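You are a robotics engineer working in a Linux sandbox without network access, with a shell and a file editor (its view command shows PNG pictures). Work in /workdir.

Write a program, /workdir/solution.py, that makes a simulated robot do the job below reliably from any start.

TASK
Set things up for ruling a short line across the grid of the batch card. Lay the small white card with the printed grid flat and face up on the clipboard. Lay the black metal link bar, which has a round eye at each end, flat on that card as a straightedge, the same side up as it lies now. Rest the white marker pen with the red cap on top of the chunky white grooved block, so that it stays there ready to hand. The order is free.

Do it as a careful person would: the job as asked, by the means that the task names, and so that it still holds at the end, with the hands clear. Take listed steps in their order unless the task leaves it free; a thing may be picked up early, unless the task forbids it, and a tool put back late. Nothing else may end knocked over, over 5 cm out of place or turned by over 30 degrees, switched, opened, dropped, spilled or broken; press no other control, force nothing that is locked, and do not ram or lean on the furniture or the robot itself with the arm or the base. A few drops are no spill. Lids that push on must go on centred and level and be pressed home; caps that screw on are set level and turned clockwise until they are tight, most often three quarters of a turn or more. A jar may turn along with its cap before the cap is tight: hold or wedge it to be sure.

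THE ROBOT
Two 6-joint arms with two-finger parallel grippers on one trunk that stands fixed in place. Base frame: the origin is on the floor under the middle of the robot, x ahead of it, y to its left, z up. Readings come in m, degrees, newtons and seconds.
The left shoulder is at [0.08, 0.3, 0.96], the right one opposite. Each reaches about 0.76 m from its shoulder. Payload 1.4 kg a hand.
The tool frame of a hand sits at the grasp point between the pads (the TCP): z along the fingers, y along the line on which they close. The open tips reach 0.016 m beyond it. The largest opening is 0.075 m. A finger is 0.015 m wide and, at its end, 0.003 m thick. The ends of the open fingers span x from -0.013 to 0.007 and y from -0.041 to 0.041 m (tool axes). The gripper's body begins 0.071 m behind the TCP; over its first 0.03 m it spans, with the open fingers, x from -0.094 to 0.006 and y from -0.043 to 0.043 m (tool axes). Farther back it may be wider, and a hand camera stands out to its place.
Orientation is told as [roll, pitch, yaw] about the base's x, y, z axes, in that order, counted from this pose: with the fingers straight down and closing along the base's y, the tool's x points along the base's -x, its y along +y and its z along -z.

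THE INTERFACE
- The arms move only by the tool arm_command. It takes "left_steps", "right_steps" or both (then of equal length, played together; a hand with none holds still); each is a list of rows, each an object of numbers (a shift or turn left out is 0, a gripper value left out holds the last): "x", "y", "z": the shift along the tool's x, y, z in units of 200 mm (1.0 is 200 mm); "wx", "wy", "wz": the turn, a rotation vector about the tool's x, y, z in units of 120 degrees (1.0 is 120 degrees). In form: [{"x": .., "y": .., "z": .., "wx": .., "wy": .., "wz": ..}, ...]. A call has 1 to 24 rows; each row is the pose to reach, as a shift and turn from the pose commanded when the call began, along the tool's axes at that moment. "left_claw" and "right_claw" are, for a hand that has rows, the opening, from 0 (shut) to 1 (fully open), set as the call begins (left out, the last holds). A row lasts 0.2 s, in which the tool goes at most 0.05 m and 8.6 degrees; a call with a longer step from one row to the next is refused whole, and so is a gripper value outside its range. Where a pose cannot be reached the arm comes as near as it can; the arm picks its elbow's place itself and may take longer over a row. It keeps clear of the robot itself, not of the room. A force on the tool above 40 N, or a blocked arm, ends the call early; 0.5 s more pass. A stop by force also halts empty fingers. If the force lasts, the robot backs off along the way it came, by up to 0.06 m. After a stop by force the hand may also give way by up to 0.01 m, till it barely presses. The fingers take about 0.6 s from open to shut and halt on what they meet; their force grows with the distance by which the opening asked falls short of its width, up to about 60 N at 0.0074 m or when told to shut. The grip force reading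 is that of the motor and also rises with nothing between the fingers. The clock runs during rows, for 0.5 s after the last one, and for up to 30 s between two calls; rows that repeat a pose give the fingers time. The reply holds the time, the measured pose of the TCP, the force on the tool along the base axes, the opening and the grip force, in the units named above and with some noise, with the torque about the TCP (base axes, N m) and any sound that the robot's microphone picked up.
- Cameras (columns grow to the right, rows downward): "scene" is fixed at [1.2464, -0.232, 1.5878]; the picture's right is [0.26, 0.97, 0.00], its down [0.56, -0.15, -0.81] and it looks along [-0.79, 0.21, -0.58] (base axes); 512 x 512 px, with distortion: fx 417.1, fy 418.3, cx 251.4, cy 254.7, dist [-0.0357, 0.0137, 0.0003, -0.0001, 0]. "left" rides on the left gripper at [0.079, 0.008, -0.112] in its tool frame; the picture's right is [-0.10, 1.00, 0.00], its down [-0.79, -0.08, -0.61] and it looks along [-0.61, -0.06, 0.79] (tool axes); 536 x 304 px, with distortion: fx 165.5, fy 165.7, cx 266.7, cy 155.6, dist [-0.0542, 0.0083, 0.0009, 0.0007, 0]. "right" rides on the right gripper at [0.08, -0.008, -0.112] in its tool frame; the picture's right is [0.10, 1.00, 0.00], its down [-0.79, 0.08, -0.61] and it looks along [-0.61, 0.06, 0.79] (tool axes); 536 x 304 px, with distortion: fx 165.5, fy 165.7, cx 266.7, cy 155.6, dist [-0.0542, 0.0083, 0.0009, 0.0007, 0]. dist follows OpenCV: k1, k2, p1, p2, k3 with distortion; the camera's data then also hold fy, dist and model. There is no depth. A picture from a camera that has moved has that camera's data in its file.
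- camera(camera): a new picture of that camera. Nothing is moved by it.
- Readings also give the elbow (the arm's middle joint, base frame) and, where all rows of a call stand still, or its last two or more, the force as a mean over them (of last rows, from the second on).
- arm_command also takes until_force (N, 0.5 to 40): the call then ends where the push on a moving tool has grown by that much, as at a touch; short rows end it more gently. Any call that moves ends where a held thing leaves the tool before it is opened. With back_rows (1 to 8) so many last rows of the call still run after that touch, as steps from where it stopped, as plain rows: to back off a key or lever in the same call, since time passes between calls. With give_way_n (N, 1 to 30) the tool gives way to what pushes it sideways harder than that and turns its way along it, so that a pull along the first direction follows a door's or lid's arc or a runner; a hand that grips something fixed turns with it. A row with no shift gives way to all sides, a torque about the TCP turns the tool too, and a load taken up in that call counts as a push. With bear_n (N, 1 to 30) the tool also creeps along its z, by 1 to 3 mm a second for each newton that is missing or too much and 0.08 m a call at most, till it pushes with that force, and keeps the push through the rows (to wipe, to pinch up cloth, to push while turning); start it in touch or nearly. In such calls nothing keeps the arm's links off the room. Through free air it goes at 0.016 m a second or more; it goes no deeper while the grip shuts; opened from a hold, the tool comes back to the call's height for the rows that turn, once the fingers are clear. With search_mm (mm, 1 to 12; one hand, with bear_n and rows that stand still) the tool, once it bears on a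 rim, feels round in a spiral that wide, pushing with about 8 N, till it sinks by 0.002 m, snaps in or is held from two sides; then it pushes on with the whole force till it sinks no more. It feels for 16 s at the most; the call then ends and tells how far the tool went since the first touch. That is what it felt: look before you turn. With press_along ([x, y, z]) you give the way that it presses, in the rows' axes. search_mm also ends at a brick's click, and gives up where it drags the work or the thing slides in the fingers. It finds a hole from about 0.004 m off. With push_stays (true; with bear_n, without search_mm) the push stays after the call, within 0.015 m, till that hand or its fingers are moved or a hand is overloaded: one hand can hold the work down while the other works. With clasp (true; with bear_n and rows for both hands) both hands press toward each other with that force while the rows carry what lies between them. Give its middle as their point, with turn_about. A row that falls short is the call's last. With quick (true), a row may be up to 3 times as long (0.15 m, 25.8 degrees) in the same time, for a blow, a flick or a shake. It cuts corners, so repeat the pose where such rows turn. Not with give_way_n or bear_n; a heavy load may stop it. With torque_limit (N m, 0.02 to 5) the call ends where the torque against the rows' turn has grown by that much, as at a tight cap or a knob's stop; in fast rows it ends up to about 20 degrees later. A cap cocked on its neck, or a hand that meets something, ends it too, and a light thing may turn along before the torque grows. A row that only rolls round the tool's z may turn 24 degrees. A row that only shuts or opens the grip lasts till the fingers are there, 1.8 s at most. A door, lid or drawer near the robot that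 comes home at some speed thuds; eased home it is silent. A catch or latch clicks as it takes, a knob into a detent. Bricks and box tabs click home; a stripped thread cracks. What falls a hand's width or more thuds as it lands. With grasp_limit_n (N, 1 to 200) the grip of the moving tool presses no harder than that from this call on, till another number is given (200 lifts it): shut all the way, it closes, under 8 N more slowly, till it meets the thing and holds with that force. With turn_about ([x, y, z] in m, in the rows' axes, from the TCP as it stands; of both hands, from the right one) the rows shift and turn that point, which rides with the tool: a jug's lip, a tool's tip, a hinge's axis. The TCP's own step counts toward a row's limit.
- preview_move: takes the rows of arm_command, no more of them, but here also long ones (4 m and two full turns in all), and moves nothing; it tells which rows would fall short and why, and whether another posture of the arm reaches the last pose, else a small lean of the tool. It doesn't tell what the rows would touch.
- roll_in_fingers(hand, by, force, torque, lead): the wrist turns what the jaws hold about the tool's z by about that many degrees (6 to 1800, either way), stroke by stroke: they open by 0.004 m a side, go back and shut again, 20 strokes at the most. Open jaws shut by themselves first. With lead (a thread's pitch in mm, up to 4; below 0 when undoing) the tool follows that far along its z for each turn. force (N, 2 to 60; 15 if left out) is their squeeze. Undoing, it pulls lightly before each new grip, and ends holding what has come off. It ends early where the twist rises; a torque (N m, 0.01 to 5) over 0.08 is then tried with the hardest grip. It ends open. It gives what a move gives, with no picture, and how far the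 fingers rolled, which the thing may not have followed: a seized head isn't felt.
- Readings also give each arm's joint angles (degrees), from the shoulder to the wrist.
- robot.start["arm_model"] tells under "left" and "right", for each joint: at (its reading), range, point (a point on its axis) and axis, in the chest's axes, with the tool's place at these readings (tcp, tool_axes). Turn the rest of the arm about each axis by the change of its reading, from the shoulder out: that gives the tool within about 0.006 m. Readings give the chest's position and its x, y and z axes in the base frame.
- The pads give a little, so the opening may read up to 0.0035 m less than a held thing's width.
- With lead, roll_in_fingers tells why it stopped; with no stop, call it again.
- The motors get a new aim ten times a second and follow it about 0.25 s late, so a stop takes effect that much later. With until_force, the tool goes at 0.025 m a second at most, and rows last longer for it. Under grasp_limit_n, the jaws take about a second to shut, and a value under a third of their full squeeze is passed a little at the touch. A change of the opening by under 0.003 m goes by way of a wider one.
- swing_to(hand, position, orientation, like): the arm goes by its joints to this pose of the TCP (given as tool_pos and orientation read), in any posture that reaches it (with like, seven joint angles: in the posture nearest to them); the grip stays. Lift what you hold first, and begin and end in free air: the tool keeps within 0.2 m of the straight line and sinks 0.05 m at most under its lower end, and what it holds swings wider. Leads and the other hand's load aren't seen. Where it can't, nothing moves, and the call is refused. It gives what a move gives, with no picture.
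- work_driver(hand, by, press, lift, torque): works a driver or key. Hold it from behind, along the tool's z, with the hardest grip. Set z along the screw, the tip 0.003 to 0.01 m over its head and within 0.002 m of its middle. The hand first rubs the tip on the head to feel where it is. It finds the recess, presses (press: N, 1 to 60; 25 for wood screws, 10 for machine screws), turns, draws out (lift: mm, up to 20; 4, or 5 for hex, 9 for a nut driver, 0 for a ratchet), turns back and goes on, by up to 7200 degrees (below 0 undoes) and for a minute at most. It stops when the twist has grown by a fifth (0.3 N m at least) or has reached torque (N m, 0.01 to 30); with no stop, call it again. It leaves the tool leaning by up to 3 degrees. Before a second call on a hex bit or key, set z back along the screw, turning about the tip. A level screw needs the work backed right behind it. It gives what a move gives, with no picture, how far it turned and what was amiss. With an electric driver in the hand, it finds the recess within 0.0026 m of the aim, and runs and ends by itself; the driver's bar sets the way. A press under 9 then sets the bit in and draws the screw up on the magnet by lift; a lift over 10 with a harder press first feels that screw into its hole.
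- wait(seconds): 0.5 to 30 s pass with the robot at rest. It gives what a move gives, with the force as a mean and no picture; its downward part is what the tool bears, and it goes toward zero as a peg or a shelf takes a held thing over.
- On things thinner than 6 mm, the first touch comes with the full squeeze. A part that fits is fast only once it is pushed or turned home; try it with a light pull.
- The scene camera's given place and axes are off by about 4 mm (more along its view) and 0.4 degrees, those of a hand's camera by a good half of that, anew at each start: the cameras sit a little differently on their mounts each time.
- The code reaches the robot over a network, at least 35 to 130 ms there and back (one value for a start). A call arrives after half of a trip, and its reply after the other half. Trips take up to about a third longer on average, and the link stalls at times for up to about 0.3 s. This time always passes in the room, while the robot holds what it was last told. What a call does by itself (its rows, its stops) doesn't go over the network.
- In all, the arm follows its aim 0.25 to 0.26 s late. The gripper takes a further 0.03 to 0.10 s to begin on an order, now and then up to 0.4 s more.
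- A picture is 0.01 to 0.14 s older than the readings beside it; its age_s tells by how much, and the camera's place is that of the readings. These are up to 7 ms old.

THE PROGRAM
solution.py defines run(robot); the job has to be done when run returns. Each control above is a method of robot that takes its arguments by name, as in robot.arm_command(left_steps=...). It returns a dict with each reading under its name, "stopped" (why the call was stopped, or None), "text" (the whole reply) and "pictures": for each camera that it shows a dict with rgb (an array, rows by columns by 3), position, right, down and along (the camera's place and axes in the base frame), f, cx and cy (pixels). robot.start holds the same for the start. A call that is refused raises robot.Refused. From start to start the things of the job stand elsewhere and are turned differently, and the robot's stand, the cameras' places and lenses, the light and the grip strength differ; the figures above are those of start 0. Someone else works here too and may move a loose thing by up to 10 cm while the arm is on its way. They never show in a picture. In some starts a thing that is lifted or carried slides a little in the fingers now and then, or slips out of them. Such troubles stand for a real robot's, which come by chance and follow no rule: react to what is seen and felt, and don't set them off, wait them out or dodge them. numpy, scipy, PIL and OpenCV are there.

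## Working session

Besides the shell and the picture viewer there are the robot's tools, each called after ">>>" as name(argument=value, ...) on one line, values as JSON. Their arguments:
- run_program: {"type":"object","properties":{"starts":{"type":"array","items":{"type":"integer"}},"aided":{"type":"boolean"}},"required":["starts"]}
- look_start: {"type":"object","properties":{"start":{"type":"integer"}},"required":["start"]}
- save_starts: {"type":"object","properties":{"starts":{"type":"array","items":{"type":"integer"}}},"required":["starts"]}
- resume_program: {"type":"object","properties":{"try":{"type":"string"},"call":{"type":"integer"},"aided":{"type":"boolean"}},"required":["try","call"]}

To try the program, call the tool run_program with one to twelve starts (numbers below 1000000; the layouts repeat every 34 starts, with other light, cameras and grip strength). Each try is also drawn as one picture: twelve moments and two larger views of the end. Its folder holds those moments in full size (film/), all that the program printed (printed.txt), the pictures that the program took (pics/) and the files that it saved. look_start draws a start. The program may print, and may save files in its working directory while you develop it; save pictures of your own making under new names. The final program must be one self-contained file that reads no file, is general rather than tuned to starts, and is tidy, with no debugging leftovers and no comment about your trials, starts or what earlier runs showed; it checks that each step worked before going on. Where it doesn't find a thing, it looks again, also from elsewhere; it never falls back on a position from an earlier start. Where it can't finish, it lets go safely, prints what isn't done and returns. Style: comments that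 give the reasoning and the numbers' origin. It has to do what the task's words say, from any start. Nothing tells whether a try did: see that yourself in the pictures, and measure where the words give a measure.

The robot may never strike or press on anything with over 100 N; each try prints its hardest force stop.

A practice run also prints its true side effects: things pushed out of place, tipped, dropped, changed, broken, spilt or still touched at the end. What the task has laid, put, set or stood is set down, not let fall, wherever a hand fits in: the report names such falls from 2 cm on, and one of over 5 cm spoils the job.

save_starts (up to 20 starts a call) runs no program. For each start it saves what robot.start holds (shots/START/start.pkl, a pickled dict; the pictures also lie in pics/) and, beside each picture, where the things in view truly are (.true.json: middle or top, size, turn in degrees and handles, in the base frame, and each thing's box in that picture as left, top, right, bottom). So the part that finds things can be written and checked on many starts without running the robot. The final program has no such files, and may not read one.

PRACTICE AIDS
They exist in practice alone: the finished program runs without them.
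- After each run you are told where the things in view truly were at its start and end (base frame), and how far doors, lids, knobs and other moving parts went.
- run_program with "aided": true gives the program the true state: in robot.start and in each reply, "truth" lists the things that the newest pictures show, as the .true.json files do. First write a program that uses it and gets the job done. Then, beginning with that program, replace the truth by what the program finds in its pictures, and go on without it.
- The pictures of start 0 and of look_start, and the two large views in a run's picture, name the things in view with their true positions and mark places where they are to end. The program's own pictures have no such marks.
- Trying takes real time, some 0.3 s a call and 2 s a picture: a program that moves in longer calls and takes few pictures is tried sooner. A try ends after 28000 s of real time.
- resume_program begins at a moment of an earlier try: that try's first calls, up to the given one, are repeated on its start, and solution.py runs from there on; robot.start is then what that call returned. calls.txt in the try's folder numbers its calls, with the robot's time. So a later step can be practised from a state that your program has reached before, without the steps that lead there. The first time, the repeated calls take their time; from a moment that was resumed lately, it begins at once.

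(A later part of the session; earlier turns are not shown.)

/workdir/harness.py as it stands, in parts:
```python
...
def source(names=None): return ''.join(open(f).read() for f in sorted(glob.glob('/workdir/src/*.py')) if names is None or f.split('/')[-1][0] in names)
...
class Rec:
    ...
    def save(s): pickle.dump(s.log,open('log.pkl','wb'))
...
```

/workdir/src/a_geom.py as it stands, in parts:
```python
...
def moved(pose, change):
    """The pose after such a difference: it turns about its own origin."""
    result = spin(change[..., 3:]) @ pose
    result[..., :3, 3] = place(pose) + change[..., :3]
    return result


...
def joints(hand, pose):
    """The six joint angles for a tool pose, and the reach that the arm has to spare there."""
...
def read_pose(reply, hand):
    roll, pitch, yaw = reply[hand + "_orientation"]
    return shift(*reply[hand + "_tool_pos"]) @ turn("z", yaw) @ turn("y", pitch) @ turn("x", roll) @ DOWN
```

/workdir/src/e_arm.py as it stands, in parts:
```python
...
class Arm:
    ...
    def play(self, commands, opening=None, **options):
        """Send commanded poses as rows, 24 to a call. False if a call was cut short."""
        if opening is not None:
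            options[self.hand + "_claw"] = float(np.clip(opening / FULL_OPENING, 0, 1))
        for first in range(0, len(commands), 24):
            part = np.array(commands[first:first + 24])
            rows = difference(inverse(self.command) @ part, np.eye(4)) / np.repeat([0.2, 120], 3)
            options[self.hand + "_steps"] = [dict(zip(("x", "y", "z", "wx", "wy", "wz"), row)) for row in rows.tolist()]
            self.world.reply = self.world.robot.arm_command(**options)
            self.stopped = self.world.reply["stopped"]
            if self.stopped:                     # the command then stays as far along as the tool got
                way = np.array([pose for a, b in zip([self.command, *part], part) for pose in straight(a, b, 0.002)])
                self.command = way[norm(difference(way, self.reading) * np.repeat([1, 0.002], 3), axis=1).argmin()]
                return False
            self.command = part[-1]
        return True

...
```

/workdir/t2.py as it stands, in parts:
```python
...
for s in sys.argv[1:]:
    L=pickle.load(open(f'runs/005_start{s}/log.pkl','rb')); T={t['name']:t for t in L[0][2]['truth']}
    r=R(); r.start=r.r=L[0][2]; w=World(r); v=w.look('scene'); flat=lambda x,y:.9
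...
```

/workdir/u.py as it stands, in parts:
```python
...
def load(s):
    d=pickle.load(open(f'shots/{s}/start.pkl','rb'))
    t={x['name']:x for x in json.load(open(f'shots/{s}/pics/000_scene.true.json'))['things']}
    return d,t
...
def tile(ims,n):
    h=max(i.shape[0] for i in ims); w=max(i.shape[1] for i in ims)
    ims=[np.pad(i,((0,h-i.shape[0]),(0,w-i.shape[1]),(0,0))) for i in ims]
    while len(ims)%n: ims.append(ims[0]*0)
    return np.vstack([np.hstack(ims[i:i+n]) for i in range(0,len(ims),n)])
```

```bash
cd /workdir && cat $(ls -d runs/* | tail -1)/out.txt
```

```text
  [1] look scene fit 0.00 [0. 0. 0. 0. 0. 0.]
  [2] look scene fit 0.57 [-1.3  0.5  1.2  0.2 -0.1  0.1]
  [3] 3s move n3 [ 355.1 -507.2  975.5] lead [ 0.4 -0.5  3.9] 0.6 F [-4  2 -3] w 75.1 0.1 
  [4] 6s travel/move n11 [ 427.3 -337.4 1036.5] lead [-1.6  3.5  3.5] 0.6 F [ 4 -1  2] w 75.1 0.0 
  [5] look right fit 0.63 [-0.9 -0.3 -0.5  0.  -0.1  0. ]
  [6] 12s travel/move n22 [ 493.7 -302.7 1004.5] lead [ 1.6 -0.4 -4.5] 0.6 F [-3 -1  0] w 75.1 0.1 
  [7] look right fit 0.67 [-0.3  0.1 -0.8 -0.   0.1  0.2]
  [8] 17s travel/move n22 [ 644.8 -307.9  965.7] lead [ 0.5  1.4 -5.7] 0.6 F [-7  0 -1] w 30.1 0.1 
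  [9] 18s settle/nudge n1 [ 645.7 -305.6  955.8] lead [ 0.2  0.4 -1.5] 0.5 F [-4  0 -1] w 30.1 0.0 
  [10] 19s settle/nudge n1 [ 646.6 -306.3  964.6] lead [-0.9  0.1 -6. ] 0.7 F [-6 -1  0] w 30.1 0.2 
  [11] 20s settle/nudge n1 [ 642.7 -306.5  944. ] lead [1.7 0.1 9.9] 0.9 F [ 3  0 -1] w 30.1 0.0 
  [12] 21s settle/nudge n2 [ 646.7 -306.7  978.3] lead [ 0.4  0.2 -8.3] 1.0 F [-4  0  0] w 30.1 0.0 
  [13] look right fit 0.63 [-1.1  2.  -1.6 -0.1  0.1 -0. ]
  [14] 22s _run_code n1 [ 645.4 -299.   947.7] lead [ 2.1 -0.4 10.3] 1.6 F [8 0 0] w 30.1 0.1 
  [15] 23s _run_code n1 [ 646.9 -299.4  946.3] lead [ 0.6 -0.   5.7] 0.9 F [11  1  1] w 30.1 0.0 
  [16] 24s _run_code n1 [ 646.8 -300.   940.7] lead [0.7 0.5 5.3] 1.0 F [14  0  2] w 30.1 0.1 
  [17] 25s _run_code n1 [ 646.1 -299.3  932.8] lead [ 1.4 -0.3  7.2] 1.1 F [10  1  1] w 30.1 0.1 
  [18] 26s _run_code n1 [ 646.3 -300.4  927.2] lead [1.3 0.8 6.8] 0.9 F [16  1  3] w 30.1 0.0 
  [19] 27s _run_code n1 [ 647.7 -299.1  923.9] lead [-0.1 -0.5  4.2] 0.7 F [ 7 -1  1] w 30.1 0.0 
  [20] 28s _run_code n1 [ 648.1 -298.6  922.6] lead [-0.5 -1.  -0.5] 0.1 F [14  0  3] w 30.1 0.1 
  [21] 28s _run_code n1 [ 648.1 -298.8  921.4] lead [-0.5 -0.8 -5.4] 0.2 F [ 7 -1  6] w 30.1 0.1 
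  [22] 29s _run_code n1 [ 648.  -298.9  921.1] lead [ -0.5  -0.7 -11.1] 0.4 F [8 0 7] w 30.1 0.0 
  [23] 30s _run_code n1 [ 647.9 -298.7  920.5] lead [ -0.4  -0.9 -16.5] 0.8 F [ 8 -1  7] w 30.1 0.1 
  [25] 31s move n2 [ 643.5 -304.4  964.3] lead [ 1.6 -2.1 -4.4] 0.7 F [-13   0  -4] w 30.1 0.0 
  [26] 35s travel/move n15 [ 646.1 -306.1  953.1] lead [-0.6 -0.4  7. ] 0.9 F [6 0 0] w 30.1 0.1 
  [27] 36s settle/nudge n1 [ 645.7 -305.9  959.8] lead [-0.9 -1.1  7.1] 0.9 F [ 1  0 -2] w 30.1 0.1 
  [28] look right fit 0.39 [-0.2 -0.4 -0.7  0.2 -0.1  0. ]
  [29] 37s _run_code n1 [ 646.1 -304.3  958. ] lead [ 0.2 -1.7  4.7] 0.9 F [-1  0 -1] w 30.1 0.1 
  [30] 38s _run_code n1 [ 646.5 -304.5  957.2] lead [-0.2 -1.5 -0.5] 0.4 F [3 0 1] w 30.1 0.0 
  [31] 39s _run_code n1 [ 646.7 -305.1  955.1] lead [-0.4 -0.9 -4.4] 0.3 F [3 1 2] w 30.1 0.1 
  [32] 40s _run_code n1 [ 647.2 -304.8  953.4] lead [-0.9 -1.2 -8.7] 0.5 F [0 0 3] w 30.1 0.0 
  [33] 40s _run_code n1 [ 647.6 -305.   947.5] lead [-1.2 -1.  -8.7] 0.4 F [1 1 2] w 30.1 0.0 
  [34] 41s _run_code n1 [ 647.6 -305.1  941.4] lead [-1.1 -0.9 -8.6] 0.4 F [0 1 2] w 30.1 0.1 
  [35] 42s _run_code n1 [ 647.8 -305.2  940.8] lead [ -1.3  -0.8 -14. ] 0.5 F [-2 -1  5] w 30.1 0.1 
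  [36] 43s _run_code n1 [ 647.7 -304.5  940.5] lead [ -1.2  -1.5 -19.7] 0.5 F [0 0 8] w 30.1 0.1 
  [37] 44s _run_code n1 [ 647.8 -304.7  940.4] lead [ -1.3  -1.3 -25.6] 0.6 F [ 0  0 11] w 30.1 0.1 
  [38] 44s _run_code n1 [ 647.5 -305.2  941. ] lead [ -1.   -0.8 -32.2] 1.0 F [-1  0 14] w 30.1 0.0 
  [40] 46s move n2 [ 639.9 -304.9  943. ] lead [ 5.7 -1.6 17.1] 2.0 F [-3  0 -4] w 30.1 0.1 
  [41] 47s travel/move n5 [ 643.6 -305.4  965.1] lead [ 1.7 -1.2 -5.1] 0.8 F [-6  0 -2] w 30.1 0.1 
  [42] 48s settle/nudge n1 [ 644.9 -305.5  958.9] lead [ 2.1 -2.2 -4.1] 0.7 F [-10   0  -2] w 30.1 0.0 
  [43] look right fit 0.49 [-1.   0.6 -2.1  0.1 -0.1  0.1]
  [44] 50s _run_code n1 [ 644.5 -303.9  951.8] lead [ 1.4 -1.9 -6.2] 0.6 F [-2  1  1] w 30.1 0.1 
  [45] 50s _run_code n1 [ 645.7 -304.3  949.4] lead [ 0.2 -1.5 -9.8] 1.0 F [1 0 2] w 30.1 0.0 
  [46] 51s _run_code n1 [ 645.7 -304.1  943.1] lead [ 0.3 -1.7 -9.4] 0.9 F [6 0 2] w 30.1 0.1 
  [47] 52s _run_code n1 [ 646.2 -303.6  937.7] lead [-0.2 -2.2 -9.9] 0.9 F [0 0 2] w 30.1 0.1 
  [48] 53s _run_code n1 [ 647.  -303.6  930.3] lead [-0.8 -2.2 -8.4] 0.8 F [-6  0  1] w 30.1 0.0 
  [49] 54s _run_code n1 [ 647.7 -303.9  925.8] lead [-1.5 -1.9 -9.8] 0.9 F [0 0 1] w 30.1 0.1 
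  [50] 55s _run_code n1 [ 647.8 -303.9  920.8] lead [ -1.5  -1.9 -10.7] 0.9 F [1 0 2] w 30.1 0.1 
  [51] 55s _run_code n1 [ 648.6 -304.5  917.5] lead [ -2.3  -1.4 -13.3] 1.3 F [1 1 2] w 30.1 0.1 
  [52] 56s _run_code n1 [ 649.4 -304.   917. ] lead [ -3.1  -1.9 -18.8] 1.7 F [3 0 5] w 30.1 0.1 
  [53] 57s _run_code n1 [ 649.5 -304.2  916.6] lead [ -3.2  -1.7 -24.4] 1.7 F [3 1 9] w 30.1 0.0 
  [55] 58s move n3 [ 644.3 -304.6  950.6] lead [ 1.1 -2.   9.4] 0.9 F [-2  1 -3] w 30.1 0.1 
```

```bash
cd /workdir && cat > jl.py <<'E'
from harness import *
exec(source('a'))
L=pickle.load(open(sys.argv[1]+'/log.pkl','rb')); h=sys.argv[2]; C=read_pose(L[0][2],h); prev=None
for i,(n,k,r) in enumerate(L):
    if n=='arm_command' and h+'_steps' in k:
        w=k[h+'_steps'][-1]; C=C@moved(np.eye(4),np.array([w[a] for a in('x','y','z','wx','wy','wz')])*np.repeat([.2,120],3))
        qc=joints(h,C)[0]; q=np.array(r[h+'_joint angles'])[[0,1,3,4,5,6]]; q2=joints(h,read_pose(r,h))[0]
        if prev is not None: print(i,'dcmd',(qc-prev[0])[:4],'dq',(q-prev[1])[:4],'lead',np.r_[(qc-q)[:4],(qc-q2)[4:]],'elb',q[2],round(q2[2],1))
        prev=qc,q
E
python jl.py runs/008_start0 right; python -c "
from u import *
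L=pickle.load(open('runs/008_start0/log.pkl','rb'))
save('v/a.png',tile([cv2.resize(L[i][2]['pictures']['scene']['rgb'][240:400,50:210],None,fx=4,fy=4,interpolation=cv2.INTER_CUBIC) for i in (24,39,54)],3))"; ls runs/008_start0/film
```

```text
4 dcmd [ 25.5 -18.9  12.2 -17. ] dq [ 25.1 -18.4  11.4 -16.7] lead [ 0.5 -0.9  0.4 -0.1  0.   0.3] elb 82.0 82.0
6 dcmd [ -0.5   7.8   5.3 -11.9] dq [  0.    6.3   5.3 -11.5] lead [-0.1  0.5  0.3 -0.5  0.   0.5] elb 87.3 87.3
8 dcmd [  6.3  45.  -65.2   9.9] dq [  6.   45.5 -66.1  10.3] lead [ 0.2  0.   1.2 -0.9 -0.2 -0.3] elb 21.2 21.4
9 dcmd [ 0.2  0.2  0.8 -0.6] dq [ 0.3  0.5  1.3 -1. ] lead [ 0.1 -0.2  0.7 -0.5  0.1 -0.4] elb 22.5 22.9
10 dcmd [-0.2 -0.2 -0.4  0.3] dq [-0.1  0.7 -3.4  1.7] lead [ 0.1 -1.2  3.6 -1.8  0.1 -0.4] elb 19.1 19.5
11 dcmd [-0.  -0.6  2.  -1. ] dq [ 0.  -2.5  9.2 -4.7] lead [ 0.   0.8 -3.5  1.9  0.1 -0.2] elb 28.3 28.5
12 dcmd [ -0.    3.9 -11.    5.7] dq [  0.    2.2 -11.3   5.9] lead [ 0.   2.4 -3.2  1.7  0.1 -0.2] elb 17.0 16.6
14 dcmd [-0.  -4.2  9.9 -5.7] dq [ 0.1 -0.6  6.2 -3.1] lead [-0.1 -1.2  0.4 -0.8  0.1 -0.2] elb 23.2 22.2
15 dcmd [ 0.  -1.9  5.1 -3.2] dq [-0.1 -2.1  4.7 -3.3] lead [ 0.  -0.9  0.8 -0.7  0.1 -0.1] elb 27.9 27.3
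16 dcmd [ 0.  -1.2  3.7 -2.5] dq [ 0.  -0.6  2.4 -1.7] lead [ 0.  -1.5  2.1 -1.5  0.1 -0.2] elb 30.3 30.4
17 dcmd [-0.  -0.8  3.  -2.2] dq [ 0.  -1.5  4.7 -3.1] lead [ 0.  -0.9  0.4 -0.6  0.1 -0.1] elb 35.0 34.8
18 dcmd [-0.  -0.6  2.6 -1.9] dq [-0.1 -0.8  2.8 -2.3] lead [ 0.1 -0.7  0.1 -0.2  0.1 -0.1] elb 37.8 38.0
19 dcmd [ 0.  -0.5  2.3 -1.8] dq [ 0.2  0.   1.  -1.1] lead [-0.1 -1.2  1.4 -0.9  0.1 -0.2] elb 38.8 38.8
20 dcmd [ 0.  -0.4  2.  -1.7] dq [ 0.  -1.3  3.  -2.3] lead [-0.1 -0.2  0.4 -0.3  0.1 -0.1] elb 41.8 41.4
21 dcmd [ 0.  -0.3  1.8 -1.6] dq [ 0.  -0.3  0.9 -0.8] lead [-0.1 -0.2  1.4 -1.1  0.1 -0.2] elb 42.7 42.6
22 dcmd [-0.  -0.2  1.7 -1.5] dq [ 0.  -0.4  0.9 -0.7] lead [-0.1  0.1  2.2 -1.9  0.1 -0.2] elb 43.6 43.4
23 dcmd [ 0.  -0.1  1.6 -1.5] dq [ 0.  -0.7  1.4 -1.1] lead [-0.1  0.7  2.3 -2.3  0.1 -0.2] elb 45.0 45.1
25 dcmd [ -0.8   7.2 -27.   20.3] dq [ -0.7   4.  -18.   14.4] lead [-0.2  3.8 -6.6  3.6  0.2 -0.4] elb 27.0 26.9
26 dcmd [ -0.1 -30.4  69.7 -66.3] dq [ -0.2 -25.6  62.7 -62.4] lead [-0.1 -0.9  0.4 -0.4  0.1  0.1] elb 89.7 89.6
27 dcmd [-0.1 -0.9  0.4 -0.4] dq [-0.1 -0.9  0.4 -0.3] lead [-0.1 -0.9  0.5 -0.5  0.1  0.2] elb 90.1 90.1
29 dcmd [ 0.   0.4  0.8 -1.2] dq [ 0.1  0.   0.8 -1. ] lead [-0.2 -0.5  0.4 -0.7  0.2  0.2] elb 90.9 90.9
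30 dcmd [ 0.   0.4  0.8 -1.2] dq [ 0.   0.   0.6 -1. ] lead [-0.2 -0.1  0.6 -0.9  0.1  0.2] elb 91.5 91.5
31 dcmd [ 0.   0.5  0.7 -1.2] dq [-0.1  0.1  0.8 -1.3] lead [-0.1  0.3  0.5 -0.7  0.2  0.2] elb 92.3 92.2
32 dcmd [ 0.   0.5  0.7 -1.2] dq [ 0.1  0.1  0.5 -1. ] lead [-0.2  0.7  0.7 -0.9  0.2  0.2] elb 92.8 92.8
33 dcmd [ 0.   0.5  0.7 -1.2] dq [-0.1  0.6  0.5 -1. ] lead [-0.1  0.6  0.9 -1.1  0.2  0.2] elb 93.3 93.2
34 dcmd [ 0.   0.5  0.6 -1.2] dq [ 0.   0.5  0.6 -1. ] lead [-0.1  0.6  0.9 -1.2  0.2  0.2] elb 93.9 93.9
35 dcmd [ 0.   0.6  0.6 -1.1] dq [ 0.   0.1  0.2 -0.4] lead [-0.1  1.1  1.3 -2.   0.2  0.2] elb 94.1 94.1
36 dcmd [ 0.   0.6  0.6 -1.1] dq [ 0.1  0.   0.1 -0.1] lead [-0.2  1.6  1.7 -3.   0.2  0.2] elb 94.2 94.1
37 dcmd [ 0.   0.6  0.5 -1.1] dq [ 0.   0.   0.1 -0.2] lead [-0.2  2.2  2.2 -4.   0.1  0.2] elb 94.3 94.2
38 dcmd [ 0.   0.6  0.5 -1.1] dq [-0.1 -0.2  0.4 -0.6] lead [-0.1  3.1  2.3 -4.5  0.2  0.2] elb 94.7 94.7
40 dcmd [ 0.1 -4.4 -6.6 12.2] dq [ 0.1 -0.6 -2.9  7.6] lead [-0.2 -0.7 -1.5  0.2 -0.  -0.3] elb 91.8 91.7
41 dcmd [  0.    3.2 -10.2  14. ] dq [  0.    1.4 -10.6  13.4] lead [-0.1  1.1 -1.1  0.7 -0.1 -0.2] elb 81.2 81.2
42 dcmd [-0.1  1.1 -1.1  0.8] dq [ 0.   1.2 -1.1  0.9] lead [-0.2  1.  -1.1  0.6 -0.1 -0.5] elb 80.1 80.1
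44 dcmd [ 0.   0.3  0.9 -1.2] dq [-0.1  0.4  0.  -0.3] lead [-0.1  0.9 -0.1 -0.3 -0.1 -0.4] elb 80.1 80.1
45 dcmd [ 0.   0.3  0.9 -1.2] dq [ 0.   0.1  0.7 -1.3] lead [-0.1  1.1  0.  -0.2 -0.1 -0.4] elb 80.8 80.9
46 dcmd [-0.   0.3  0.8 -1.2] dq [ 0.   0.4  0.9 -1.1] lead [-0.1  1.  -0.  -0.3 -0.1 -0.4] elb 81.7 81.7
47 dcmd [ 0.   0.4  0.8 -1.2] dq [ 0.1  0.4  0.7 -1.1] lead [-0.2  1.   0.1 -0.3 -0.1 -0.5] elb 82.4 82.3
48 dcmd [ 0.   0.4  0.8 -1.2] dq [ 0.   0.7  0.6 -1.2] lead [-0.2  0.7  0.3 -0.3 -0.1 -0.5] elb 83.0 82.9
49 dcmd [ 0.   0.4  0.7 -1.2] dq [ 0.   0.4  0.4 -0.9] lead [-0.2  0.7  0.6 -0.5 -0.1 -0.5] elb 83.4 83.4
50 dcmd [ 0.   0.4  0.7 -1.1] dq [-0.1  0.3  0.7 -1. ] lead [-0.1  0.9  0.6 -0.7 -0.1 -0.5] elb 84.1 84.0
51 dcmd [ 0.   0.5  0.7 -1.1] dq [ 0.   0.2  0.8 -1.5] lead [-0.1  1.1  0.5 -0.3 -0.2 -0.4] elb 84.9 84.9
52 dcmd [-0.   0.5  0.6 -1.1] dq [ 0.   0.   0.4 -0.9] lead [-0.1  1.6  0.7 -0.5 -0.1 -0.4] elb 85.3 85.2
53 dcmd [ 0.   0.5  0.6 -1.1] dq [ 0.   0.1  0.1 -0.1] lead [-0.1  2.   1.2 -1.5 -0.1 -0.4] elb 85.4 85.3
55 dcmd [-0.1 -5.  -7.4 11.6] dq [-0.1 -2.3 -5.7  9.7] lead [-0.1 -0.7 -0.5  0.3 -0.1 -0.1] elb 79.7 79.8
00_0s.png
01_0s.png
02_12s.png
03_17s.png
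04_22s.png
05_27s.png
06_36s.png
07_41s.png
08_45s.png
09_50s.png
10_57s.png
11_58s.png
```

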